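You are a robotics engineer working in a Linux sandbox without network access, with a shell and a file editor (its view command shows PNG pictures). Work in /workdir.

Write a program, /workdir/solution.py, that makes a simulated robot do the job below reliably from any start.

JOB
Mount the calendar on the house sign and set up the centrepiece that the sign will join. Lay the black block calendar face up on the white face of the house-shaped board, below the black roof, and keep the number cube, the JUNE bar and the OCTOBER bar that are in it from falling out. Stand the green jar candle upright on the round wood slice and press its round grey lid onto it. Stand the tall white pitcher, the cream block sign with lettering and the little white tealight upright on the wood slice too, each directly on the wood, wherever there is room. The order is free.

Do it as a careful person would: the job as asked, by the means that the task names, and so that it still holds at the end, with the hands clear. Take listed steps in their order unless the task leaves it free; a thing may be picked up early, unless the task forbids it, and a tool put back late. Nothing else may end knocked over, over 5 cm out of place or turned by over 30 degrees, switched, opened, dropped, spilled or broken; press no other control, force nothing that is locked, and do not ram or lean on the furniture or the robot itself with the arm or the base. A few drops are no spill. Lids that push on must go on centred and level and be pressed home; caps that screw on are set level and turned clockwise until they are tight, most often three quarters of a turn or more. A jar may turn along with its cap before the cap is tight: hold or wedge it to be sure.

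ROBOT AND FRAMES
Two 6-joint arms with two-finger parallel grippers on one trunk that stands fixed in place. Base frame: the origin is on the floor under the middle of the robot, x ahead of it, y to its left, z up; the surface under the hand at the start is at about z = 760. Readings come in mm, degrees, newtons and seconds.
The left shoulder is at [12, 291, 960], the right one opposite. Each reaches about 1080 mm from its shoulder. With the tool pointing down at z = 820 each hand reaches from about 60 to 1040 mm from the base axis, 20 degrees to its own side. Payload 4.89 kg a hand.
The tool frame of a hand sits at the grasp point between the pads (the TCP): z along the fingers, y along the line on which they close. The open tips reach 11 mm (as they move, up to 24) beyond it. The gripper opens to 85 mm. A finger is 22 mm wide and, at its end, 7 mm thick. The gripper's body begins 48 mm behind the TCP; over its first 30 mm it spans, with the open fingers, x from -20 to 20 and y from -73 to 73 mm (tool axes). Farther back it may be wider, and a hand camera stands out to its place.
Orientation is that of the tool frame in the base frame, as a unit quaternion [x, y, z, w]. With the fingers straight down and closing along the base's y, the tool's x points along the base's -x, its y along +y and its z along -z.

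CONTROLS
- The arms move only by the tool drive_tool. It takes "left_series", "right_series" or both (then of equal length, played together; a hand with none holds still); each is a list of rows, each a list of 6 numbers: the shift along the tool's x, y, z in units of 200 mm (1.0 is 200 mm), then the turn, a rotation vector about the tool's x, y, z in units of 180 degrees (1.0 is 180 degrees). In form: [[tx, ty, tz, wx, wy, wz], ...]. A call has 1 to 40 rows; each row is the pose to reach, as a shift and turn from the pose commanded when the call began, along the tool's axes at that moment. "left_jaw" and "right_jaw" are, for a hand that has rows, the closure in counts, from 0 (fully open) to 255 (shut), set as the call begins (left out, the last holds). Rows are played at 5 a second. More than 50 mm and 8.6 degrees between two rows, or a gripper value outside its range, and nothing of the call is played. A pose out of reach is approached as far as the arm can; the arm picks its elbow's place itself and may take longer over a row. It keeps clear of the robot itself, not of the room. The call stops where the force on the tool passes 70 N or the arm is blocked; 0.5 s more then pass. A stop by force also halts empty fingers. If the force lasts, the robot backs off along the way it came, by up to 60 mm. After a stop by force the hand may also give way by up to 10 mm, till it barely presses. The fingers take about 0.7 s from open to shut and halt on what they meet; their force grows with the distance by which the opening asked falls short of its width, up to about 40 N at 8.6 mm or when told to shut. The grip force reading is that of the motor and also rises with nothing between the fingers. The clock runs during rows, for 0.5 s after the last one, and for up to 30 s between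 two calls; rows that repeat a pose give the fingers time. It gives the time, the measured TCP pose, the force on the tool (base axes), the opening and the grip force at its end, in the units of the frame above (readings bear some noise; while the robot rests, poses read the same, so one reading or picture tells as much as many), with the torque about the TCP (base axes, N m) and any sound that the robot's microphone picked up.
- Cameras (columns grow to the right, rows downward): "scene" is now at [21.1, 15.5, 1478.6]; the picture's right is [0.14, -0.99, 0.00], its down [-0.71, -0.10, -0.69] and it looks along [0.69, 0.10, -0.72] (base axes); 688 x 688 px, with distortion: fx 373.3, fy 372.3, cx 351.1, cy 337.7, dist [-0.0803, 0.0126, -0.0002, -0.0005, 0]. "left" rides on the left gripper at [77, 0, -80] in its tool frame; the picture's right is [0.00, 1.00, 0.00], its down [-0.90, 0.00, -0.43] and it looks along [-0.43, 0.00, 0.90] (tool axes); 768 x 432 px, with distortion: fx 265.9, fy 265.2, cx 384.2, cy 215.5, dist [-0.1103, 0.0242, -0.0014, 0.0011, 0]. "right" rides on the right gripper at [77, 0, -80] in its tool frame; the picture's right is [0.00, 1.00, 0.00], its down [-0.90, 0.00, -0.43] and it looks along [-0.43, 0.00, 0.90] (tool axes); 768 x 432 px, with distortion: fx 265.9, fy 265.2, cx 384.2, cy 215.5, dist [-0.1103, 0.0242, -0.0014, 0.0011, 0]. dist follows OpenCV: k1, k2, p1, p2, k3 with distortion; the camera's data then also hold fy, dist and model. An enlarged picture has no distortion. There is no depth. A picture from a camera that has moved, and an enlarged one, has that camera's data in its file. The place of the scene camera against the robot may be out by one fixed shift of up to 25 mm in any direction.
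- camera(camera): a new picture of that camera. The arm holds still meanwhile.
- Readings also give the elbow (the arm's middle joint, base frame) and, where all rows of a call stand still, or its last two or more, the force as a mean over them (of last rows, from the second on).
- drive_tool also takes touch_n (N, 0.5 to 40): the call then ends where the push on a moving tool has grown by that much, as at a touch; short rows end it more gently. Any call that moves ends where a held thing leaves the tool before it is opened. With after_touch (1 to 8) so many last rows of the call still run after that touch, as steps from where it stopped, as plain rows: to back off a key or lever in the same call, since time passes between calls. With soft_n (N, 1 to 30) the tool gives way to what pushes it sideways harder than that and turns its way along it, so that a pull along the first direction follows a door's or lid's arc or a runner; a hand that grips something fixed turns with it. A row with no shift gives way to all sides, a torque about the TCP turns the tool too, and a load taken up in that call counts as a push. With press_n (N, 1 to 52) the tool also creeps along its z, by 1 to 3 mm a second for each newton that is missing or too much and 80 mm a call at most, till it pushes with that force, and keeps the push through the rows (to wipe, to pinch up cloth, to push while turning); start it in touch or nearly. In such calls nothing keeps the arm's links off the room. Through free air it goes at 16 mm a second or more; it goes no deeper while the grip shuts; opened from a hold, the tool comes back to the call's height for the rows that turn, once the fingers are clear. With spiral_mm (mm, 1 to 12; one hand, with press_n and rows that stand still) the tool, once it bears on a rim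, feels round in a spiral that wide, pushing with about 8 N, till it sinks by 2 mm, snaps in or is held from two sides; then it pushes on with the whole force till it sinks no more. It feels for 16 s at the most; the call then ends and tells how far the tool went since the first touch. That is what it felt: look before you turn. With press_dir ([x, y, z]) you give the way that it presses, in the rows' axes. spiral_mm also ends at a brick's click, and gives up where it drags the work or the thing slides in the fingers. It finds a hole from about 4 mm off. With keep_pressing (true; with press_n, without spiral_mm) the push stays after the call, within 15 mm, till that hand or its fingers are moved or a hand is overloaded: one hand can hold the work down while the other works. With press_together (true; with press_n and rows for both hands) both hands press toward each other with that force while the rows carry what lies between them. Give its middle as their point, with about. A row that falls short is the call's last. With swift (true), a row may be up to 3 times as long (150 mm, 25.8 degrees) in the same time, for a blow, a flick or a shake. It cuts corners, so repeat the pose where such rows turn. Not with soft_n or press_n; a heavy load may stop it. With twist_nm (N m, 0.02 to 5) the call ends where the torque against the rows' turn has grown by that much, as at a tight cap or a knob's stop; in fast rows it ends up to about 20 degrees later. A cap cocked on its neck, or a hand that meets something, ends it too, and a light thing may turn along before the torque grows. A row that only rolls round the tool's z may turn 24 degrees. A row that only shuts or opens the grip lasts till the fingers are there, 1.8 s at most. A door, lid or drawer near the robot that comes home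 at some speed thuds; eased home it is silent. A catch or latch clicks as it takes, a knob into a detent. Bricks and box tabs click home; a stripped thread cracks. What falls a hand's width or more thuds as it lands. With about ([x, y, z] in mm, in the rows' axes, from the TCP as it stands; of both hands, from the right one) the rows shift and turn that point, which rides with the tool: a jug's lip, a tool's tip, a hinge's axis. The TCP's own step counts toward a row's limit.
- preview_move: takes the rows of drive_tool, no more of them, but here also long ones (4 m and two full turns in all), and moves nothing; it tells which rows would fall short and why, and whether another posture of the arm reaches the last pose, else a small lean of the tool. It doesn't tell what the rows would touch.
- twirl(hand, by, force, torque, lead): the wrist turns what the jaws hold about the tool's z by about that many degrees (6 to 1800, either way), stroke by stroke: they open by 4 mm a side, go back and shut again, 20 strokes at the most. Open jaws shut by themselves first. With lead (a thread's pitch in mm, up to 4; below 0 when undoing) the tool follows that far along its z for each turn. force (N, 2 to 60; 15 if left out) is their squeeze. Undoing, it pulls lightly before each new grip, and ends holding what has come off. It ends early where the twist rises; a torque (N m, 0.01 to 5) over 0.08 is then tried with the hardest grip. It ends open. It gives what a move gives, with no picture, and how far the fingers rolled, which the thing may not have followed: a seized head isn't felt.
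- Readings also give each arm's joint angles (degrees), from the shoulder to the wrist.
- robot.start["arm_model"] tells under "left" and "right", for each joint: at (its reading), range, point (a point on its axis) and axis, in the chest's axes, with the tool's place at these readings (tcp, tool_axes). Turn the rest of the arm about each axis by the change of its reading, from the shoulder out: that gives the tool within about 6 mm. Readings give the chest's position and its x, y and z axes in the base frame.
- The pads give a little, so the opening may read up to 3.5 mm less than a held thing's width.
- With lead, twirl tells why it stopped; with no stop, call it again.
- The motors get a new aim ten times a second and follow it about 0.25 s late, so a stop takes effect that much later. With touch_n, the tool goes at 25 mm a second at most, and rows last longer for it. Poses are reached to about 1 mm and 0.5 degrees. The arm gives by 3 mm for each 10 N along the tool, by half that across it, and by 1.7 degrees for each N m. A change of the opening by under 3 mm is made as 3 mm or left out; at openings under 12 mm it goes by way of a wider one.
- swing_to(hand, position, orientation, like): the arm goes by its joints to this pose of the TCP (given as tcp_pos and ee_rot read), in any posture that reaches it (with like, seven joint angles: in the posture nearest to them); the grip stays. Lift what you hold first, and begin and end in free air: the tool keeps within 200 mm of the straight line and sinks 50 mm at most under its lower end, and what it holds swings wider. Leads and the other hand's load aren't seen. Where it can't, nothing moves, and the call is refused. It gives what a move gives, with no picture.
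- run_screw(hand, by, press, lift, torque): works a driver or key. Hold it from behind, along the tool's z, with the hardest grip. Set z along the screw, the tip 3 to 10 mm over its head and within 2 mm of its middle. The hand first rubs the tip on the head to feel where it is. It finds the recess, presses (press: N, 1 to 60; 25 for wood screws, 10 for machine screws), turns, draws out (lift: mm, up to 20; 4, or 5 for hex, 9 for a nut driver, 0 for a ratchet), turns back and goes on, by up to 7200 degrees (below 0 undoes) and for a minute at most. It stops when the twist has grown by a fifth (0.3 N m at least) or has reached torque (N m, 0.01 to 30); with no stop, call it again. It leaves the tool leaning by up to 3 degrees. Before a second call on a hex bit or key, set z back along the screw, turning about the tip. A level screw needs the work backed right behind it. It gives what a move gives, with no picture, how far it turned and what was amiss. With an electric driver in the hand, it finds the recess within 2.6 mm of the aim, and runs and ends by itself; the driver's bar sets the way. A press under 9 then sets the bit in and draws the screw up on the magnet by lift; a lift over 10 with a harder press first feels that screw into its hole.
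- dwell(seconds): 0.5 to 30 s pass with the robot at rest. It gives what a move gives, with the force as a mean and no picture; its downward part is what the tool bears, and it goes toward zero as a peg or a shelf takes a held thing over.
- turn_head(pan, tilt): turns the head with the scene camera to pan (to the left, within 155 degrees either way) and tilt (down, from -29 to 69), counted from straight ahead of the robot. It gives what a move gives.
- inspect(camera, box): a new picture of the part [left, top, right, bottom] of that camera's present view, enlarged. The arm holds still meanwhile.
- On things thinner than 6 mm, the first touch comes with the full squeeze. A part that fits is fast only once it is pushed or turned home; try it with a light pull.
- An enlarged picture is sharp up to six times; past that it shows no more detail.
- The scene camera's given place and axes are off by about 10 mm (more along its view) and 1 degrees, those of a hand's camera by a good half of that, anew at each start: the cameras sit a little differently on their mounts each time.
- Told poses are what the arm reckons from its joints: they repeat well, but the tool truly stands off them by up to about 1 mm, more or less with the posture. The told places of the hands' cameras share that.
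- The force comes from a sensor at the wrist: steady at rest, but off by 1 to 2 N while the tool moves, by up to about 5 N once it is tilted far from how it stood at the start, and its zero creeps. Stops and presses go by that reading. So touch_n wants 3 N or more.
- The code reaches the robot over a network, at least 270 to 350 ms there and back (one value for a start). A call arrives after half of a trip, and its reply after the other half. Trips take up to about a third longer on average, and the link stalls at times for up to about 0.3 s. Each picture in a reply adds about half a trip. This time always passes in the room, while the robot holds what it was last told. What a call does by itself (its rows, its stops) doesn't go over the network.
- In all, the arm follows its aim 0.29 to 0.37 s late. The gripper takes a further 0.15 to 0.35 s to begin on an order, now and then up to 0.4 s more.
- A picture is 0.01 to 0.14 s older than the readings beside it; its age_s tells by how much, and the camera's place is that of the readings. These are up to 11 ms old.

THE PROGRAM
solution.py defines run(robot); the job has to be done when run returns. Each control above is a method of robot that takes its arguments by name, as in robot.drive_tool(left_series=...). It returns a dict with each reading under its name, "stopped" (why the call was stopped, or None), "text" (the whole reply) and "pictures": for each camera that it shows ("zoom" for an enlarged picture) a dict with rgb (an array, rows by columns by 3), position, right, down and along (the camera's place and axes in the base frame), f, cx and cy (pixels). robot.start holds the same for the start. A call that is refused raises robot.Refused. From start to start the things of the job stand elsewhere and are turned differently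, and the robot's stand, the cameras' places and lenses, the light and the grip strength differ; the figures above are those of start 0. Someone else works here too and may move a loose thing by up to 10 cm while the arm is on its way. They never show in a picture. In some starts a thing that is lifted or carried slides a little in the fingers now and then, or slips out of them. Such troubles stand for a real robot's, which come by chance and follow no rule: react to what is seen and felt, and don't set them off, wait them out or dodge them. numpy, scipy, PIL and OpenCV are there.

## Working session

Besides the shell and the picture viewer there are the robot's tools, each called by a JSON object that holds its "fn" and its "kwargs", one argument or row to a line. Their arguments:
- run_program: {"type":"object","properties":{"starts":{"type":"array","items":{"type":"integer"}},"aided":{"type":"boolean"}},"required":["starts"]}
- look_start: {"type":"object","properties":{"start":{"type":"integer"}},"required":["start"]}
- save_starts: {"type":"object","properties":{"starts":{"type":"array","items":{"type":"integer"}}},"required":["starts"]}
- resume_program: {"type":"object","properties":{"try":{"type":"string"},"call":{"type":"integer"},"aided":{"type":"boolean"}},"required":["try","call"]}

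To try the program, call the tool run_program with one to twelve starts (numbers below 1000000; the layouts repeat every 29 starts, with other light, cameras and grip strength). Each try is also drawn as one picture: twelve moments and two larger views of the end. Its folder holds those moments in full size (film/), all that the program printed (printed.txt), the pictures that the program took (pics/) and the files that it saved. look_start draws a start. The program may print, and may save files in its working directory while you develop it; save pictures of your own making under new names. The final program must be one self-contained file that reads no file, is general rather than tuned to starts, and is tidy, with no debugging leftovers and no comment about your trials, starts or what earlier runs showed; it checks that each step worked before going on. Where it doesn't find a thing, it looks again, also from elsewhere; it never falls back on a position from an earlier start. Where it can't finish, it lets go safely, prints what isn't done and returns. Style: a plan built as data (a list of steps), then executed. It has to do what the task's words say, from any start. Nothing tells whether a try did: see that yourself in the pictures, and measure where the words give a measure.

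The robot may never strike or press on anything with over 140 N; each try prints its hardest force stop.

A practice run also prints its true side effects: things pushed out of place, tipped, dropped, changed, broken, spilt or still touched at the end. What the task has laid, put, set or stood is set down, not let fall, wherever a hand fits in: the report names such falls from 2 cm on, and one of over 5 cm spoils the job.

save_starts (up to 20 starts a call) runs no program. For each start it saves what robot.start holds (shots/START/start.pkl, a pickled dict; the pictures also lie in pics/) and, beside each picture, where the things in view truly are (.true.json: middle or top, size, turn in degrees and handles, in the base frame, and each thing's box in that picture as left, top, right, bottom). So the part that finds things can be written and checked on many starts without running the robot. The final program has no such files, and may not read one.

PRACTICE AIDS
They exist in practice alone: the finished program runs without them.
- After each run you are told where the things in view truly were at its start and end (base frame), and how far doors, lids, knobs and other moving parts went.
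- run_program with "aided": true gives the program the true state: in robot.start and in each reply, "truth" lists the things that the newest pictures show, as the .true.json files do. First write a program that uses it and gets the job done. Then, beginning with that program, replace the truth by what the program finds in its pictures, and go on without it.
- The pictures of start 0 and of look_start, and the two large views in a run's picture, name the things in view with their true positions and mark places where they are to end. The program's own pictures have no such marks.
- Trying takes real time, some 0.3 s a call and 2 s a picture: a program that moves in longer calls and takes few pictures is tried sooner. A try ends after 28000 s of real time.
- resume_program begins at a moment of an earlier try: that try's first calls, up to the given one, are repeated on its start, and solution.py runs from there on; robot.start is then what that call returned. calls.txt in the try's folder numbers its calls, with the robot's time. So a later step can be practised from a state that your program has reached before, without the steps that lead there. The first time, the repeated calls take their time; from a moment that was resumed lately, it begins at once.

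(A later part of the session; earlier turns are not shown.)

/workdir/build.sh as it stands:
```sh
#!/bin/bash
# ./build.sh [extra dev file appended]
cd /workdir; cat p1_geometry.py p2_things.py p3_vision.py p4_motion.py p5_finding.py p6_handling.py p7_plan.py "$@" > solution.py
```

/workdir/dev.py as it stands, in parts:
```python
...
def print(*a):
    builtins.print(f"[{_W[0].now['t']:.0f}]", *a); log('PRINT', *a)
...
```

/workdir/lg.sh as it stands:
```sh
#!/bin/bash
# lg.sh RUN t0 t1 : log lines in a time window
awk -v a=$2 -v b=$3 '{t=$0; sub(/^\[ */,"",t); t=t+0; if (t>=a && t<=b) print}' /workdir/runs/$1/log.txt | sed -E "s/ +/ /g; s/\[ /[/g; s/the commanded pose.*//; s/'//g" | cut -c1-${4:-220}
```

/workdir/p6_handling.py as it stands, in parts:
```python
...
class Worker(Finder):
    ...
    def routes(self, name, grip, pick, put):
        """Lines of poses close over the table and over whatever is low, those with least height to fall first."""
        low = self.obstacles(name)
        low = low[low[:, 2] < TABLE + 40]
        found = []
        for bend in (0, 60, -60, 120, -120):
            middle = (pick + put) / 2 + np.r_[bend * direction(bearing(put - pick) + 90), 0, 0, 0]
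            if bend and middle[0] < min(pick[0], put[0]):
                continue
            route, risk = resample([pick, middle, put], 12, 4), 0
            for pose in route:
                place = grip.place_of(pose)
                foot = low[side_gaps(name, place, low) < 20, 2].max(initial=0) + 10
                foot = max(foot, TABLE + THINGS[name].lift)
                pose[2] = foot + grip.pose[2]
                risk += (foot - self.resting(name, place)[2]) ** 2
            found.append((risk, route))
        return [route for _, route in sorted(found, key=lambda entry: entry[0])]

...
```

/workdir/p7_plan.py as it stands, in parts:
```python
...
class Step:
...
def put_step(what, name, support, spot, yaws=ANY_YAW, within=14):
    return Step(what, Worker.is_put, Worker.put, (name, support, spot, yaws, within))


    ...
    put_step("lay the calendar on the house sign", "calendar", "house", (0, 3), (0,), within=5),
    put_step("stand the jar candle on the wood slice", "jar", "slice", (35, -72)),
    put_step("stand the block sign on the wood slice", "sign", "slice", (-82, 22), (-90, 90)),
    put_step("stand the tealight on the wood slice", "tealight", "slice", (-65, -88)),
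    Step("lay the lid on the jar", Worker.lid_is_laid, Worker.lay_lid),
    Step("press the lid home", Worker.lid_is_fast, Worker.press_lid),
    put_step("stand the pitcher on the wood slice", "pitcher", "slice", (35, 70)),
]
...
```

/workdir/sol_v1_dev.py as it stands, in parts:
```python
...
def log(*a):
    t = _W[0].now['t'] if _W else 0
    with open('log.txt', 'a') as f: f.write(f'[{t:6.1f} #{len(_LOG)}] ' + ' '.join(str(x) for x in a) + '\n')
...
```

```bash
cd /workdir && python - <<'E'
import re
s=open('p7_plan.py').read()
a=s.index('    put_step("stand the jar'); b=s.index('    Step("lay the lid')
s=s[:a]+'''    put_step("stand the tealight on the wood slice", "tealight", "slice", (102, -12)),
    put_step("stand the jar candle on the wood slice", "jar", "slice", (22, -75)),
    put_step("stand the block sign on the wood slice", "sign", "slice", (-88, 8), (-90, 90)),
'''+s[b:]
s=s.replace('(35, 70)','(22, 70)')
open('p7_plan.py','w').write(s)
s=open('p6_handling.py').read()
s=s.replace('(0, 60, -60, 120, -120)','range(-160, 161, 40)')
open('p6_handling.py','w').write(s)
E
./build.sh && python plan_sim.py | sed -E 's/^([0-9]+) .*(tea:.*) \| axis/\1 \2 | ax/' | cut -c1-140
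```

```text
0 tea:r h15>15 t0 n19 f30/42 | jar:r h-0>-0 t0 n17 f21/35 | sig:r h-31>-90 t0 n37 f21/35 | ax 90 | pit:l h70>45 t0 n33 f19/35 0.7
1 tea:r h-15>-0 t0 n19 f31/42 | jar:r h0>0 t0 n17 f21/35 | sig:r h22>-90 t0 n43 f19/35 | ax 90 | pit:l h7>-30 t0 n31 f19/35 1.1
2 tea:l h-15>-15 t0 n21 f30/42 | jar:r h0>0 t0 n21 f23/35 | sig:r h-33>90 t0 n55 f19/35 | ax 90 | pit:l h77>45 t0 n23 f21/35 1.1
3 tea:r h15>15 t0 n17 f32/42 | jar:r h15>15 t0 n17 f21/35 | sig:r h17>90 t0 n49 f19/35 | ax 90 | pit:l h-86>-15 t0 n41 f19/35 1.0
4 tea:l h-15>-15 t0 n13 f30/42 | jar:r h0>-0 t0 n19 f20/35 | sig:r h-43>-90 t0 n35 f21/35 | ax 90 | pit:l h2>-0 t0 n25 f21/35 0.7
5 tea:r h0>0 t0 n19 f29/42 | jar:r h0>-0 t0 n21 f20/35 | sig:r h23>90 t0 n41 f20/35 | ax 90 | pit:l h-1>-30 t0 n33 f19/35 0.6
6 tea:r h15>15 t0 n21 f34/42 | jar:r h0>0 t0 n17 f21/35 | sig:r h42>90 t0 n51 f19/35 | ax 90 | pit:l h-89>-15 t0 n39 f19/35 0.9
7 tea:r h15>15 t0 n29 f36/42 | jar:r h15>15 t0 n17 f21/35 | sig:r h-19>-90 t0 n35 f21/35 | ax 90 | pit:l h-10>-15 t0 n37 f19/35 0.7
8 tea:r h-15>-15 t0 n45 f38/42 | jar:r h0>0 t0 n17 f22/35 | sig:r h-82>90 t0 n45 f20/35 | ax 90 | pit:l h-0>-0 t0 n21 f22/35 0.7
9 tea:r h0>0 t0 n19 f29/42 | jar:r h0>0 t0 n21 f20/35 | sig:r h38>90 t0 n53 f19/35 | ax 90 | pit:l h81>-30 t0 n33 f19/35 0.7
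10 tea:r h15>15 t0 n23 f32/42 | jar:r h-0>0 t0 n17 f21/35 | sig:r h-68>-90 t0 n45 f20/35 | ax 90 | pit:l h70>45 t0 n37 f19/35 0.7
11 tea:r h0>-0 t0 n19 f31/42 | jar:r h0>0 t0 n21 f21/35 | sig:r h26>90 t0 n39 f20/35 | ax 90 | pit:l h-89>-15 t0 n37 f19/35 1.5
12 tea:r h15>15 t0 n33 f90/102 | jar:r h15>15 t0 n17 f21/35 | sig:r h-63>-90 t0 n47 f20/35 | ax 90 | pit:l h-18>-15 t0 n21 f22/35 1.2
13 tea:r h15>15 t0 n19 f30/42 | jar:r h0>0 t0 n17 f21/35 | sig:r h-24>90 t0 n35 f21/35 | ax 90 | pit:l h70>45 t0 n29 f20/35 1.0
14 tea:r h15>15 t0 n15 f32/42 | jar:r h0>-0 t0 n19 f20/35 | sig:r h-23>90 t0 n43 f19/35 | ax 90 | pit:l h0>-0 t0 n21 f22/35 0.6
15 tea:l h-15>-15 t0 n13 f30/42 | jar:r h0>-0 t0 n19 f21/35 | sig:r h17>90 t0 n51 f19/35 | ax 90 | pit:l h-8>-30 t0 n33 f19/35 1.2
16 tea:r h15>15 t0 n21 f31/42 | jar:r h-0>0 t0 n17 f22/35 | sig:r h48>-90 t0 n39 f19/35 | ax 90 | pit:l h5>0 t0 n29 f19/35 1.4
17 tea:r h0>0 t0 n23 f31/42 | jar:r h-15>-15 t0 n23 f20/35 | sig:r h-64>-90 t0 n51 f20/35 | ax 90 | pit:l h-84>-15 t0 n37 f19/35 1.3
18 tea:r h15>15 t0 n21 f31/42 | jar:r h-15>-15 t0 n23 f20/35 | sig:r h55>90 t0 n49 f18/35 | ax 90 | pit:l h-6>-15 t0 n27 f21/35 1.2
19 tea:r h15>15 t0 n17 f32/42 | jar:r h-0>0 t0 n17 f21/35 | sig:r h-16>90 t0 n33 f21/35 | ax 90 | pit:l h-15>-30 t0 n37 f19/35 1.3
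20 tea:r h30>30 t0 n21 f32/42 | jar:r h-0>0 t0 n17 f21/35 | sig:r h53>90 t0 n43 f19/35 | ax 90 | pit:l h19>15 t0 n29 f20/35 1.1
21 tea:r h15>15 t0 n19 f30/42 | jar:r h-0>0 t0 n17 f21/35 | sig:r h-16>90 t0 n43 f20/35 | ax 90 | pit:l h19>-30 t0 n39 f19/35 1.2
22 tea:r h15>15 t0 n23 f34/42 | jar:r h-0>-0 t0 n17 f21/35 | sig:r h49>90 t0 n49 f19/35 | ax 90 | pit:l h86>45 t0 n37 f19/35 1.0
23 tea:r h15>15 t0 n17 f33/42 | jar:r h30>30 t0 n17 f21/35 | sig:r h13>-90 t0 n35 f19/35 | ax 90 | pit:l h14>-30 t0 n37 f19/35 1.0
24 tea:r h0>-0 t0 n13 f30/42 | jar:r h0>0 t0 n17 f22/35 | sig:r h47>90 t0 n41 f19/35 | ax 90 | pit:l h1>-30 t0 n27 f20/35 0.6
25 tea:r h15>15 t0 n19 f33/42 | jar:r h-15>15 t0 n37 f21/35 | sig:r h117>90 t0 n35 f21/35 | ax 90 | pit:l h-1>0 t0 n39 f19/35 1.3
26 tea:r h-0>-0 t0 n19 f30/42 | jar:r h-0>-0 t0 n21 f20/35 | sig:r h94>90 t0 n41 f21/35 | ax 90 | pit:l h-91>-15 t0 n41 f19/35 0.5
27 tea:l h-30>-30 t0 n21 f32/42 | jar:r h15>15 t0 n17 f21/35 | sig:r h-45>-90 t0 n47 f20/35 | ax 90 | pit:l h74>-30 t0 n29 f19/35 0.7
28 tea:r h15>15 t0 n17 f29/42 | jar:r h-0>-0 t0 n17 f22/35 | sig:r h88>90 t0 n45 f20/35 | ax 90 | pit:l h77>45 t0 n35 f19/35 0.6
```

```bash
cd /workdir && ./build.sh dev.py && python -m pyflakes solution.py 2>/dev/null | head
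```

```text
(no output)
```

{"fn": "run_program", "kwargs": {
  "starts": [200,201,204,206]
}}

```text
start 200: the program ran to its end; ended at 570 s after 229 calls; force stops 0; side effects: none; picture: runs/028_start200/film.png
truly, at the start (base frame, mm): block calendar middle [959.0, 82.0, 777.0], turned -93.0 degrees; house sign front top [965.0, -87.0, 765.0], turned -102.0 degrees; jar candle middle [632.0, -283.0, 804.0], turned 180.0 degrees; wood slice top [620.0, 20.0, 785.0], turned -90.0 degrees; white pitcher middle [534.0, 434.0, 890.0], turned 179.0 degrees; block sign middle [490.0, -439.0, 797.0], turned 94.0 degrees; tealight middle [737.0, -200.0, 768.0], turned -162.0 degrees; candle lid middle [510.0, -240.0, 767.0], turned -90.0 degrees; wood offcut middle [769.0, 142.0, 764.0], turned -105.0 degrees; wood slice middle [623.0, 20.0, 772.0], turned -90.0 degrees; wood offcut middle [795.0, 193.0, 764.0], turned -50.0 degrees; blank plaque middle [785.0, 330.0, 766.0], turned -86.0 degrees; glue gun cord middle [785.0, -559.0, 768.0]; glue gun trigger middle [866.0, -378.0, 776.0], turned to -0.0 degrees (shut 0.0, open 17.0)
truly, at the end (base frame, mm): block calendar middle [965.0, -88.0, 782.0], turned -102.0 degrees; house sign front top [965.0, -87.0, 765.0], turned -102.0 degrees; jar candle middle [640.0, -56.0, 829.0], turned -179.0 degrees; wood slice top [620.0, 20.0, 785.0], turned -90.0 degrees; white pitcher middle [658.0, 86.0, 915.0], turned -104.0 degrees; block sign middle [532.0, 28.0, 822.0], turned 90.0 degrees; tealight middle [722.0, 8.0, 793.0], turned 148.0 degrees
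truly, parts that move: glue gun trigger turns from 0 (shut) to 17 (open) degrees: -0 at the start, -0 to -0 on the way, -0 at the end; loaded glue stick slides from 0 (shut) to 126 (open) mm: 0 at the start, 0 to 0 on the way, 0 at the end; feed carriage slides from 0 (shut) to 5 (open) mm: -0 at the start, -0 to -0 on the way, -0 at the end; outlet switch turns from -9 (shut) to 9 (open) degrees: 9 at the start, 9 to 9 on the way, 9 at the end
[570] All done.

start 201: the program ran to its end; ended at 564 s after 233 calls; force stops 0; side effects: none; picture: runs/028_start201/film.png
truly, at the start (base frame, mm): block calendar middle [913.0, 184.0, 777.0], turned 179.0 degrees; house sign front top [915.0, -37.0, 765.0], turned -102.0 degrees; jar candle middle [600.0, -190.0, 804.0], turned -90.0 degrees; wood slice top [570.0, 70.0, 785.0], turned -90.0 degrees; white pitcher middle [548.0, 458.0, 890.0], turned 164.0 degrees; block sign middle [502.0, -459.0, 797.0], turned -45.0 degrees; tealight middle [736.0, -157.0, 768.0], turned 118.0 degrees; wood slice middle [573.0, 70.0, 772.0], turned -90.0 degrees; glue gun trigger middle [816.0, -328.0, 776.0], turned to -0.0 degrees (shut 0.0, open 17.0); glue gun middle [813.0, -339.0, 776.0], turned -67.0 degrees; glue gun cord middle [735.0, -509.0, 768.0]; wood offcut middle [719.0, 191.0, 764.0], turned -105.0 degrees; loaded glue stick middle [834.0, -212.0, 776.0], slid to 0.0 (shut 0.0, open 126.0); wood offcut middle [745.0, 243.0, 764.0], turned -50.0 degrees; drip tile middle [909.0, -402.0, 762.0], turned -67.0 degrees; candle lid middle [460.0, -190.0, 767.0], turned -90.0 degrees
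truly, at the end (base frame, mm): block calendar middle [920.0, -41.0, 782.0], turned -103.0 degrees; house sign front top [915.0, -37.0, 765.0], turned -102.0 degrees; jar candle middle [592.0, -6.0, 829.0], turned -88.0 degrees; wood slice top [570.0, 70.0, 785.0], turned -90.0 degrees; white pitcher middle [580.0, 157.0, 915.0], turned 60.0 degrees; block sign middle [482.0, 80.0, 822.0], turned -90.0 degrees; tealight middle [673.0, 58.0, 793.0], turned 123.0 degrees
truly, parts that move: glue gun trigger turns from 0 (shut) to 17 (open) degrees: -0 at the start, -0 to -0 on the way, -0 at the end; loaded glue stick slides from 0 (shut) to 126 (open) mm: 0 at the start, 0 to 0 on the way, 0 at the end; feed carriage slides from 0 (shut) to 5 (open) mm: -0 at the start, -0 to -0 on the way, -0 at the end; outlet switch turns from -9 (shut) to 9 (open) degrees: 9 at the start, 9 to 9 on the way, 9 at the end
[564] All done.

start 204: the program ran to its end; ended at 614 s after 247 calls; force stops 0; side effects: none; picture: runs/028_start204/film.png
truly, at the start (base frame, mm): block calendar middle [998.0, 103.0, 777.0], turned -137.0 degrees; house sign front top [1015.0, -87.0, 765.0], turned -102.0 degrees; jar candle middle [700.0, -240.0, 804.0], turned -90.0 degrees; wood slice top [670.0, 20.0, 785.0], turned -90.0 degrees; white pitcher middle [659.0, 449.0, 890.0], turned 97.0 degrees; block sign middle [655.0, -452.0, 797.0], turned -158.0 degrees; tealight middle [828.0, -191.0, 768.0], turned 118.0 degrees; candle lid middle [560.0, -240.0, 767.0], turned -90.0 degrees; wood slice middle [673.0, 20.0, 772.0], turned -90.0 degrees; glue gun trigger middle [915.0, -378.0, 776.0], turned to -0.0 degrees (shut 0.0, open 17.0); glue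 gun middle [913.0, -389.0, 776.0], turned -67.0 degrees; glue gun cord middle [835.0, -559.0, 768.0]; loaded glue stick middle [934.0, -262.0, 776.0], slid to 0.0 (shut 0.0, open 126.0); wood offcut middle [819.0, 141.0, 764.0], turned -105.0 degrees
truly, at the end (base frame, mm): block calendar middle [1018.0, -88.0, 782.0], turned -102.0 degrees; house sign front top [1015.0, -87.0, 765.0], turned -102.0 degrees; jar candle middle [693.0, -55.0, 829.0], turned -90.0 degrees; wood slice top [670.0, 20.0, 785.0], turned -90.0 degrees; white pitcher middle [677.0, 100.0, 915.0], turned 59.0 degrees; block sign middle [582.0, 29.0, 822.0], turned 90.0 degrees; tealight middle [775.0, 9.0, 793.0], turned 163.0 degrees
truly, parts that move: glue gun trigger turns from 0 (shut) to 17 (open) degrees: -0 at the start, -0 to -0 on the way, -0 at the end; loaded glue stick slides from 0 (shut) to 126 (open) mm: 0 at the start, 0 to 0 on the way, 0 at the end; feed carriage slides from 0 (shut) to 5 (open) mm: -0 at the start, -0 to -0 on the way, -0 at the end; outlet switch turns from -9 (shut) to 9 (open) degrees: 9 at the start, 9 to 9 on the way, 9 at the end
[614] All done.

start 206: the program ran to its end; ended at 655 s after 263 calls; force stops 0; side effects: none; picture: runs/028_start206/film.png
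truly, at the start (base frame, mm): block calendar middle [1014.0, 144.0, 777.0], turned -169.0 degrees; house sign front top [965.0, -37.0, 765.0], turned -102.0 degrees; jar candle middle [650.0, -190.0, 804.0], turned -90.0 degrees; wood slice top [620.0, 70.0, 785.0], turned -90.0 degrees; white pitcher middle [609.0, 527.0, 890.0], turned -176.0 degrees; block sign middle [520.0, -485.0, 797.0], turned 17.0 degrees; tealight middle [836.0, -85.0, 768.0], turned -81.0 degrees; candle lid middle [510.0, -190.0, 767.0], turned -90.0 degrees; wood slice middle [623.0, 70.0, 772.0], turned -90.0 degrees; wood offcut middle [769.0, 191.0, 764.0], turned -105.0 degrees; wood offcut middle [795.0, 243.0, 764.0], turned -50.0 degrees; blank plaque middle [785.0, 380.0, 766.0], turned -86.0 degrees
truly, at the end (base frame, mm): block calendar middle [968.0, -39.0, 782.0], turned -102.0 degrees; house sign front top [965.0, -37.0, 765.0], turned -102.0 degrees; jar candle middle [643.0, -6.0, 829.0], turned -90.0 degrees; wood slice top [620.0, 70.0, 785.0], turned -90.0 degrees; white pitcher middle [658.0, 130.0, 915.0], turned -107.0 degrees; block sign middle [533.0, 79.0, 822.0], turned -90.0 degrees; tealight middle [722.0, 59.0, 793.0], turned -81.0 degrees
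truly, parts that move: loaded glue stick slides from 0 (shut) to 126 (open) mm: 0 at the start, 0 to 0 on the way, 0 at the end; glue gun trigger turns from 0 (shut) to 17 (open) degrees: -0 at the start, -0 to -0 on the way, -0 at the end; feed carriage slides from 0 (shut) to 5 (open) mm: -0 at the start, -0 to -0 on the way, -0 at the end; second right trim cabinet drawer slides from 0 (shut) to 125 (open) mm: 0 at the start, 0 to 0 on the way, 0 at the end; outlet switch turns from -9 (shut) to 9 (open) degrees: 9 at the start, 9 to 9 on the way, 9 at the end
[655] All done.
```

```bash
cd /workdir && cat > odd.py <<'E'
"""odd.py RUN...: unusual things in a log: stops in carries, set-down heights, prints, sounds, low matches"""
import sys,re,glob,numpy as np
for run in sys.argv[1:]:
  for d in sorted(glob.glob(f'/workdir/runs/{run}*')):
    out=[]; name=None; lid=[]
    for l in open(d+'/log.txt'):
        t=l[1:7].strip(); l=re.sub(r'\[ +','[',re.sub(' +',' ',l.strip()))
        m=re.search(r'TRANSFER (\w+) (\w+) \[.*?\] -> \[(.*?)\]',l)
        if m: name=m[1]; z=float(m[3].split()[2])-10
        if 'PRINT' in l and 'All done' not in l: out.append(f'{t} '+l.split('PRINT')[1].split(':',1)[-1][:70])
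        if 'heard' in l: out.append(f'{t} '+l[l.index('heard'):][:30])
        if 'stopped' in l:
            k=re.search(r"touch_n': ([\d.]+)",l); p=re.search(r' [lr] \[(.*?)\]',l)
            if k and k[1] not in('3.5','4') and 'changed by' in l:
                dz=float(p[1].split()[2])-z
                if abs(dz)>2.5: out.append(f'{t} {name} down {dz:+.0f}')
            elif k and k[1]=='4' and 'w0.0' in l: out.append(f"press z{float(p[1].split()[2]):.0f}")
            else: out.append(f'{t} {name} STOP '+l[l.index('stopped')+8:][:62])
        m=re.search(r'(locate|check) (\w+) pic (\d+) ([\d.]+)',l)
        if m and float(m[4])<0.5: out.append(f'{t} {m[1]} {m[2]} pic{m[3]} {m[4]}')
    print(d.split('/')[-1],' | '.join(out))
E
python odd.py 028; grep -n "check lid" runs/028_start204/log.txt
```

```text
028_start200 189.0 calendar down -4 | 242.7 tealight down -3 | 276.9 jar STOP in row 10 (right hand): the force on the tool changed by as mu | 290.0 jar down +4 | press z907 | 445.9 heard: snap
028_start201 240.0 tealight down -7 | 276.6 jar STOP in row 5 (right hand): the force on the tool changed by as muc | 291.0 jar down +3 | 425.2 heard: snap | press z908
028_start204 240.9 calendar down -5 | 287.4 tealight down -7 | press z908 | 491.7 heard: snap | 543.5 locate slice pic61 0.49
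028_start206 259.0 calendar down -4 | 300.8 tealight down -7 | 506.7 heard: snap | press z908
145:[ 412.0 #158] check lid pic 53 0.70 [0.1 0.1 0.  0. ]
```

```bash
cd /workdir && ./lg.sh 028_start200 255 296; echo; ./lg.sh 028_start201 262 292; echo; ./lg.sh 028_start204 405 500 190
```

```text
[255.1 #98] drive 6 {right_jaw: 0} r [678.2 52.8 1108.9 27.4 -7. 0. ] F[0.3 1. 0.4] w85.3 
[255.1 #99] locate slice pic 37 0.95 [618.7 21.5 760. 270.2] near [618.7 21.7 760. 269.9]
[258.4 #100] drive 8 {right_jaw: 0} r [698.7 -281.9 1020.4 0.3 -7.1 -0.1] F[-0.3 1.1 0.1] w85.3 
[258.4 #101] locate jar pic 38 1.00 [631.3 -281.8 760. 0. ] near [631.4 -281.7 760. 0. ]
[258.4 #101] TRANSFER jar right [631.3 -329.8 849.4 -0. 0. 0. ] -> [640.7 -101.5 884.4 0. 0. 0. ] w 5 z 16 16 35 35 35 35 35 
[260.7 #102] drive 3 {right_jaw: 0} r [631.5 -330.4 948.6 0.5 0.3 -0.1] F[-0.1 0.9 0.2] w85.3 
[260.7 #103] check jar pic 39 0.99 [-0.5 0. 0. 0. ]
[263.4 #104] drive 6 {right_jaw: 165} r [631.5 -329.6 904.5 0. -0. -0.2] F[0.2 0.8 0.6] w30.4 
[267.3 #105] drive 14 {touch_n: 4} r [631.3 -329.2 849.6 0. -0. 0.3] F[-0.1 1.2 0.3] w30.4 
[269.8 #106] drive 5 {right_jaw: 255} r [631.3 -329.1 849.7 -0.1 -0. 0.3] F[0.1 1.5 0.4] w4.3 
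[271.6 #107] drive 4 {} r [631.1 -330.4 865.1 -0.1 -0.1 -0.3] F[-0.3 1. -5.9] w4.3 
[276.9 #108] drive 21 {touch_n: 3.5} r [634.5 -245.1 885.1 -0.1 -0.1 0.2] F[-0.1 0.8 -6. ] w4.3 stopped in row 10 (right hand): the force on the tool changed by as much as was asked; 
[278.9 #109] drive 5 {} r [634.5 -261.3 896.3 -0.1 -0.1 0.2] F[-0.1 0.9 -6.4] w4.3 
[286.5 #110] drive 15 {touch_n: 3.5} r [639.7 -101.7 895.8 0.2 0.2 -0.2] F[0.4 0.7 -5.7] w4.3 
[290.0 #111] drive 26 {touch_n: 7.199999999999999} r [640.2 -102. 878.3 0.3 0.1 0.3] F[0. 1.4 -4.4] w4.3 stopped in row 13 (right hand): the force on the tool changed by as much as was asked; 
[292.3 #112] drive 5 {right_jaw: 165} r [639.6 -101.2 878.4 0.3 -0. -0.2] F[0.2 0.8 0.2] w29.9 
[294.3 #113] drive 5 {} r [639.7 -101.2 978.4 0.3 0.1 -0.2] F[0.1 0.7 -0.2] w29.9 

[262.4 #102] drive 3 {right_jaw: 0} r [613.5 -237.4 949.3 14.9 0. 0.2] F[0.2 -0.3 -0.5] w85.1 
[262.4 #103] check jar pic 38 0.99 [-0. 0.2 0. 0. ]
[265.2 #104] drive 6 {right_jaw: 165} r [613.8 -237.2 904.2 15.1 0.3 -0.2] F[0.3 -0.2 0.2] w30.0 
[269.1 #105] drive 14 {touch_n: 4} r [613.1 -236.5 849.5 14.9 -0.2 0.1] F[-0.3 -0.4 0.8] w30.0 
[271.7 #106] drive 5 {right_jaw: 255} r [613. -236.3 849.4 15.1 -0.2 0.1] F[-0.7 0.6 0.5] w4.8 
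[273.5 #107] drive 4 {} r [613.3 -236.7 865.6 14.9 -0.2 -0.4] F[0.3 0. -6.1] w5.2 
[276.6 #108] drive 17 {touch_n: 3.5} r [612.6 -207.5 884.1 15.1 0. 0.1] F[0. -0.4 -6.4] w4.4 stopped in row 5 (right hand): the force on the tool changed by as much as was asked; 
[278.7 #109] drive 5 {} r [613.4 -225.3 877.6 14.9 0. 0.1] F[-0.2 0.1 -6.2] w4.4 
[287.5 #110] drive 16 {touch_n: 3.5} r [604.4 -51.1 896.5 14.9 0. 0.1] F[-0.3 -0.7 -5.8] w4.4 
[291.0 #111] drive 26 {touch_n: 7.619999999999999} r [604.2 -51.4 877.2 14.9 -0.1 0.5] F[-0.5 -0.3 -4. ] w4.4 stopped in row 13 (right hand): the force on the tool changed by as much as was asked; 

[405.7 #155] drive 14 {right_jaw: 0} r [560.8 -312.9 875.4 90.1 14.7 -0.1] F[0.8 0.3 0.1] w85.1 
[410.8 #156] drive 20 {left_jaw: 0} l [548.6 -130.6 890.1 -83.1 14.2 0.1] F[1. -0.2 -0.5] w84.8 
[412.0 #157] drive 1 {left_jaw: 0} l [561.2 -166.7 875.6 -90. 14.8 0. ] F[1.2 0. -0.4] w84.8 
[412.0 #158] check lid pic 53 0.70 [0.1 0.1 0. 0. ]
[414.9 #159] drive 7 {} l [559.8 -188.7 805.2 -90.1 15.3 0. ] F[1.2 -0.6 0.4] w84.8 r [560. -293.2 805.3 90.1 14.8 -0. ] F[0.5 0.6 0.6] w85.1 
[416.4 #160] drive 2 {} l [560. -187.8 806. -90.1 14.8 0. ] F[1. -0.4 -0.1] w84.8 r [560.1 -292.3 805.3 90.1 15.2 0.1] F[0.5 0.6 0.6] w85.1 
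[417.8 #161] drive 2 {} l [561.3 -187.6 804.9 -90.1 14.8 0. ] F[0.9 -0.1 0.2] w84.8 r [560.8 -292.4 805.3 89.8 15. 0. ] F[0.7 0.5 0.5] w85.1 
[419.2 #162] drive 2 {} l [559.9 -187.5 804.8 -89.6 15.3 -0.1] F[0.9 -0.4 0. ] w84.8 r [560.3 -292.9 805.5 89.8 15. 0. ] F[0.7 0.7 0.5] w85.1 
[421.8 #163] drive 8 {touch_n: 4} l [560.3 -187.3 775.8 -89.6 15.3 -0.1] F[1.1 0. 0.1] w84.8 r [560.2 -292.8 775.3 89.8 15. 0. ] F[0.3 0.4 0.2] w85.1 
[424.6 #164] drive 9 {} l [560.5 -199.5 774.8 -89.6 15.3 -0.1] F[0.4 -0.2 0.1] w85.1 r [560.6 -280.4 775.6 89.8 15. 0. ] F[1. 0. 0.6] w85.1 
[426.3 #165] drive 3 {} l [560. -201.3 775.5 -89.7 15.2 0. ] F[0.2 3.9 0.1] w85.8 r [560.8 -279.3 775.3 89.7 14.8 -0.1] F[2.2 -4.9 1.4] w85.8 
[427.9 #166] drive 3 {} l [560. -201.4 775.5 -89.7 15. 0. ] F[-0.2 12.8 2. ] w86.1 r [560.8 -278.6 775.7 89.6 14.5 -0. ] F[2.8 -13.5 -0.7] w86.1 
[429.5 #167] drive 3 {} l [560.1 -201.6 775.5 -89.8 14.7 -0.1] F[-1.9 18.9 2.4] w86.1 r [560.6 -278.5 775.6 89.4 14.4 -0. ] F[5. -18. 0.1] w86.1 
[431.4 #168] drive 4 {} l [560.3 -201.8 788.9 -89.8 14.7 -0.1] F[-2.4 15.8 -0.1] w86.1 r [560.6 -278.5 790. 89.4 14.4 -0. ] F[4.2 -15.5 -0.9] w86.1 
[433.0 #169] drive 3 {} l [560.6 -202.1 790. -89.9 14.6 -0. ] F[-3.9 19.3 -1.5] w86.1 r [560.9 -279.1 791.4 89.4 14.4 -0. ] F[5.4 -19. 0. ] w86.1 
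[434.6 #170] drive 3 {} l [559.9 -201.4 790.8 -89.9 14.5 -0.1] F[-3.4 20.4 -1.5] w86.1 r [560.2 -278. 790.5 89.4 14.4 -0. ] F[5.9 -20.1 0.3] w86.1 
[438.4 #171] drive 14 {} l [559.6 -201.6 901.9 -89.9 14.8 -0. ] F[-4.7 15.7 -1.2] w86.1 r [559.5 -278.1 901.2 89.3 14.5 -0.1] F[5.8 -15.1 -0.2] w86.1 
[440.0 #172] drive 3 {} l [561. -202. 901.4 -89.9 14.7 -0.1] F[-4.4 19.2 -0.8] w86.1 r [561.1 -278.6 900.8 89.3 14.3 -0.1] F[6. -18.8 -0.8] w86.1 
[444.1 #173] drive 15 {} l [625.7 -109.2 901.1 -90. 14.8 -0.2] F[-5.9 18.6 0.1] w86.1 r [625.6 -185.5 902.5 89.3 14.3 -0.1] F[7.5 -18.5 -1.2] w86.1 
[445.7 #174] drive 3 {} l [626.5 -109.1 900. -90. 14.7 -0.1] F[-6.3 20.2 -1.3] w86.1 r [626.4 -185.7 901.6 89.3 14.2 0. ] F[7.6 -20.6 0.2] w86.1 
[447.3 #175] drive 3 {} l [626.4 -109.1 901.6 -90.1 14.6 -0.2] F[-5.9 20.4 -2.3] w86.1 r [626.3 -185.7 902. 89.3 14.4 0. ] F[7.3 -20.8 1.1] w86.4 
[451.3 #176] drive 15 {} l [692.1 -17.3 901.1 -90. 14.8 0. ] F[-6.5 18.2 -0.5] w86.1 r [691.8 -93.4 900.7 89.1 14.3 -0.1] F[7.7 -18.4 -0.4] w86.4 
[453.0 #177] drive 3 {} l [693.1 -17.4 897.6 -90. 14.9 -0.1] F[-5. 18.1 0.9] w86.1 r [693. -93.6 897.5 89.1 14.2 0. ] F[6.8 -18.3 -1.7] w86.4 
[454.8 #178] drive 4 {} l [692.3 -17.1 893.2 -89.9 14.8 -0. ] F[-3.1 18.5 -0.7] w86.1 r [692.5 -93.4 893.1 89.2 14.3 -0.1] F[4.7 -18.5 0.1] w86.4 
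[456.4 #179] drive 3 {} l [692.4 -17. 890.7 -90. 14.9 0.1] F[-5. 17.2 0.8] w86.1 r [692.5 -93.5 891.4 89.1 14.3 -0.1] F[6.6 -17.3 -1.8] w86.4 
[458.0 #180] drive 3 {} l [692.5 -17.3 889.3 -90. 14.8 0. ] F[-4.6 18.7 0.1] w86.1 r [692.5 -93.5 890.3 89.1 14.3 -0.1] F[6.1 -18.6 -0.6] w86.4 
[459.6 #181] drive 3 {} l [692.4 -17.3 886.9 -89.9 14.7 -0.1] F[-4.8 18.5 -0.6] w86.4 r [692.6 -93.6 887.2 89.1 14.4 0. ] F[5.8 -18.6 0. ] w86.4 
[461.3 #182] drive 3 {} l [692.9 -17.2 885.7 -90. 14.8 -0.2] F[-6.4 18.1 0. ] w86.4 r [692.9 -93.2 885.6 89. 14.3 -0. ] F[6.5 -19.8 0.6] w86.4 
[462.9 #183] drive 3 {} l [692.9 -17.4 885.4 -90. 14.9 -0.1] F[-4.3 18.1 2. ] w86.4 r [693. -93.4 885.3 89.1 14.4 0. ] F[5.4 -19.3 5.4] w86.4 
[464.9 #184] drive 5 {} l [693.6 -8.4 883.6 -89.6 15.4 0. ] F[1.2 -0.6 0. ] w84.8 r [689.8 -100.6 881.3 89.8 15. 0. ] F[0.7 0.3 -0.1] w85.1 
[467.3 #185] drive 7 {} l [691.5 18.5 982.3 -89.6 15.4 0.1] F[0.8 -0.9 -0.3] w84.8 r [691.2 -126.8 982.9 89.7 15. 0. ] F[0.2 0.2 -0.5] w85.1 
[472.6 #186] drive 21 {left_jaw: 0} l [332.5 620.2 1181.6 60. -0. 0.2] F[0.9 0.5 -0.1] w84.8 
[476.0 #187] drive 12 {right_jaw: 0} r [755.1 -33.2 1055.1 19.5 -6.7 -0.1] F[1. 0.4 0. ] w85.1 
[476.0 #188] locate lid pic 54 0.99 [692.6 -54.8 870. 0. ] near [692.6 -55.3 870. 0. ]
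[477.8 #189] drive 1 {right_jaw: 0} r [755.5 -33.3 1055.4 19.5 -7.2 0.1] F[0.5 0.2 -0.2] w85.1 
[477.8 #190] locate lid pic 55 0.99 [692.5 -54.8 870. 0. ] near [692.6 -54.8 870. 0. ]
[479.6 #191] drive 1 {right_jaw: 0} r [755.5 -32.2 1055.5 19.5 -7.2 0.1] F[0.8 0.2 -0.7] w85.1 
[479.6 #192] locate lid pic 56 1.00 [692.7 -54.9 870. 0. ] near [692.5 -54.8 870. 0. ]
[481.4 #193] drive 1 {right_jaw: 0} r [755.4 -32.3 1055.7 19.4 -6.7 -0. ] F[0.7 -0.2 0.1] w85.1 
[481.4 #194] locate lid pic 57 0.99 [692.6 -54.6 870. 0. ] near [692.7 -54.9 870. 0. ]
[483.6 #195] drive 3 {right_jaw: 0} r [692.6 -55.3 967.7 19.3 -0. 0. ] F[0.6 0.6 0.1] w85.1 
[486.5 #196] drive 9 {right_jaw: 255} r [692.4 -54.2 919.7 19.3 -0.1 0. ] F[0.7 0.5 0.4] w0.0 
[489.0 #197] drive 9 {touch_n: 4} r [693.3 -54.3 908.1 19.3 -0.1 0. ] F[0.8 0. 1.6] w0.0 stopped in row 9 (right hand): the force on the tool changed by as much as was asked; 
[491.7 #198] drive 8 {press_n: 35} r [693.5 -54.4 907.1 19.5 0.2 -0.2] F[-3.6 -2.8 35.7] w0.0 heard: snap
[493.9 #199] drive 6 {} r [692.4 -54.7 990.1 19.3 -0. 0. ] F[0.4 0.4 -0.1] w0.0 
[496.1 #200] drive 6 {right_jaw: 0} r [733.5 -1. 1108.5 -19.1 -7. 0.1] F[0.3 0.1 -0.5] w85.1 
[496.1 #201] locate slice pic 58 0.95 [670.4 20.8 760. 269.8] near [670.6 20.9 760. 269.7]
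```

View /workdir/runs/028_start204/film.png

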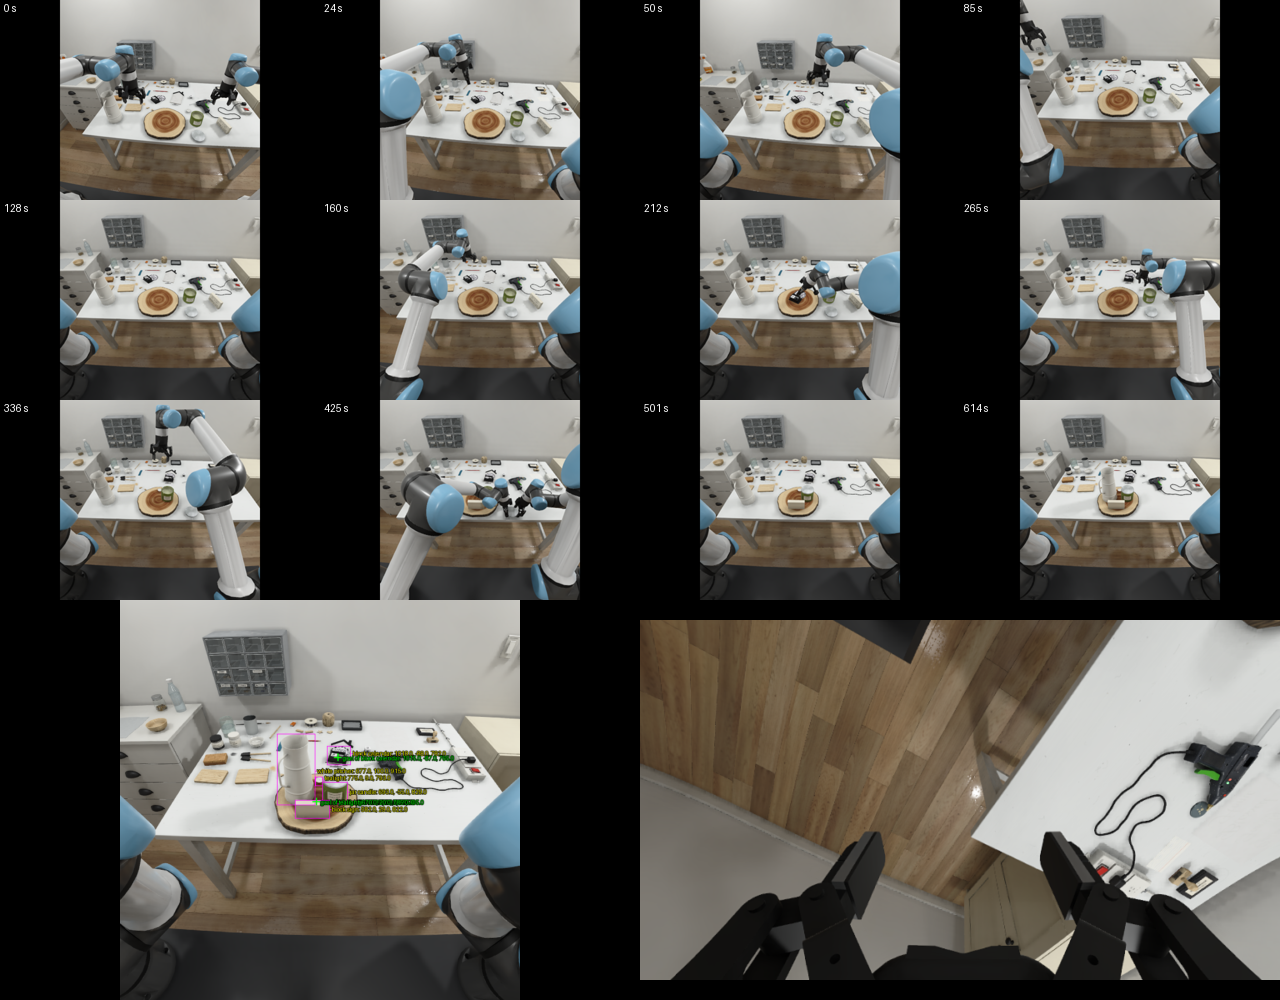

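```bash
cd /workdir && sed -i "s/if m: name=m\[1\]; z=float(m\[3\].split()\[2\])-10/if m: name=m[1]; zs=l.split(' z ')[1].split(); z=float(m[3].split()[2])-(float(zs[-1])-(5 if float(m[3].split()[0])>830 else 25))/" odd.py && python odd.py 028
```

```text
028_start200 242.7 tealight down +4 | 276.9 jar STOP in row 10 (right hand): the force on the tool changed by as mu | 290.0 jar down +4 | press z907 | 445.9 heard: snap
028_start201 179.1 calendar down +5 | 276.6 jar STOP in row 5 (right hand): the force on the tool changed by as muc | 291.0 jar down +3 | 425.2 heard: snap | press z908
028_start204 press z908 | 491.7 heard: snap | 543.5 locate slice pic61 0.49
028_start206 506.7 heard: snap | press z908
```

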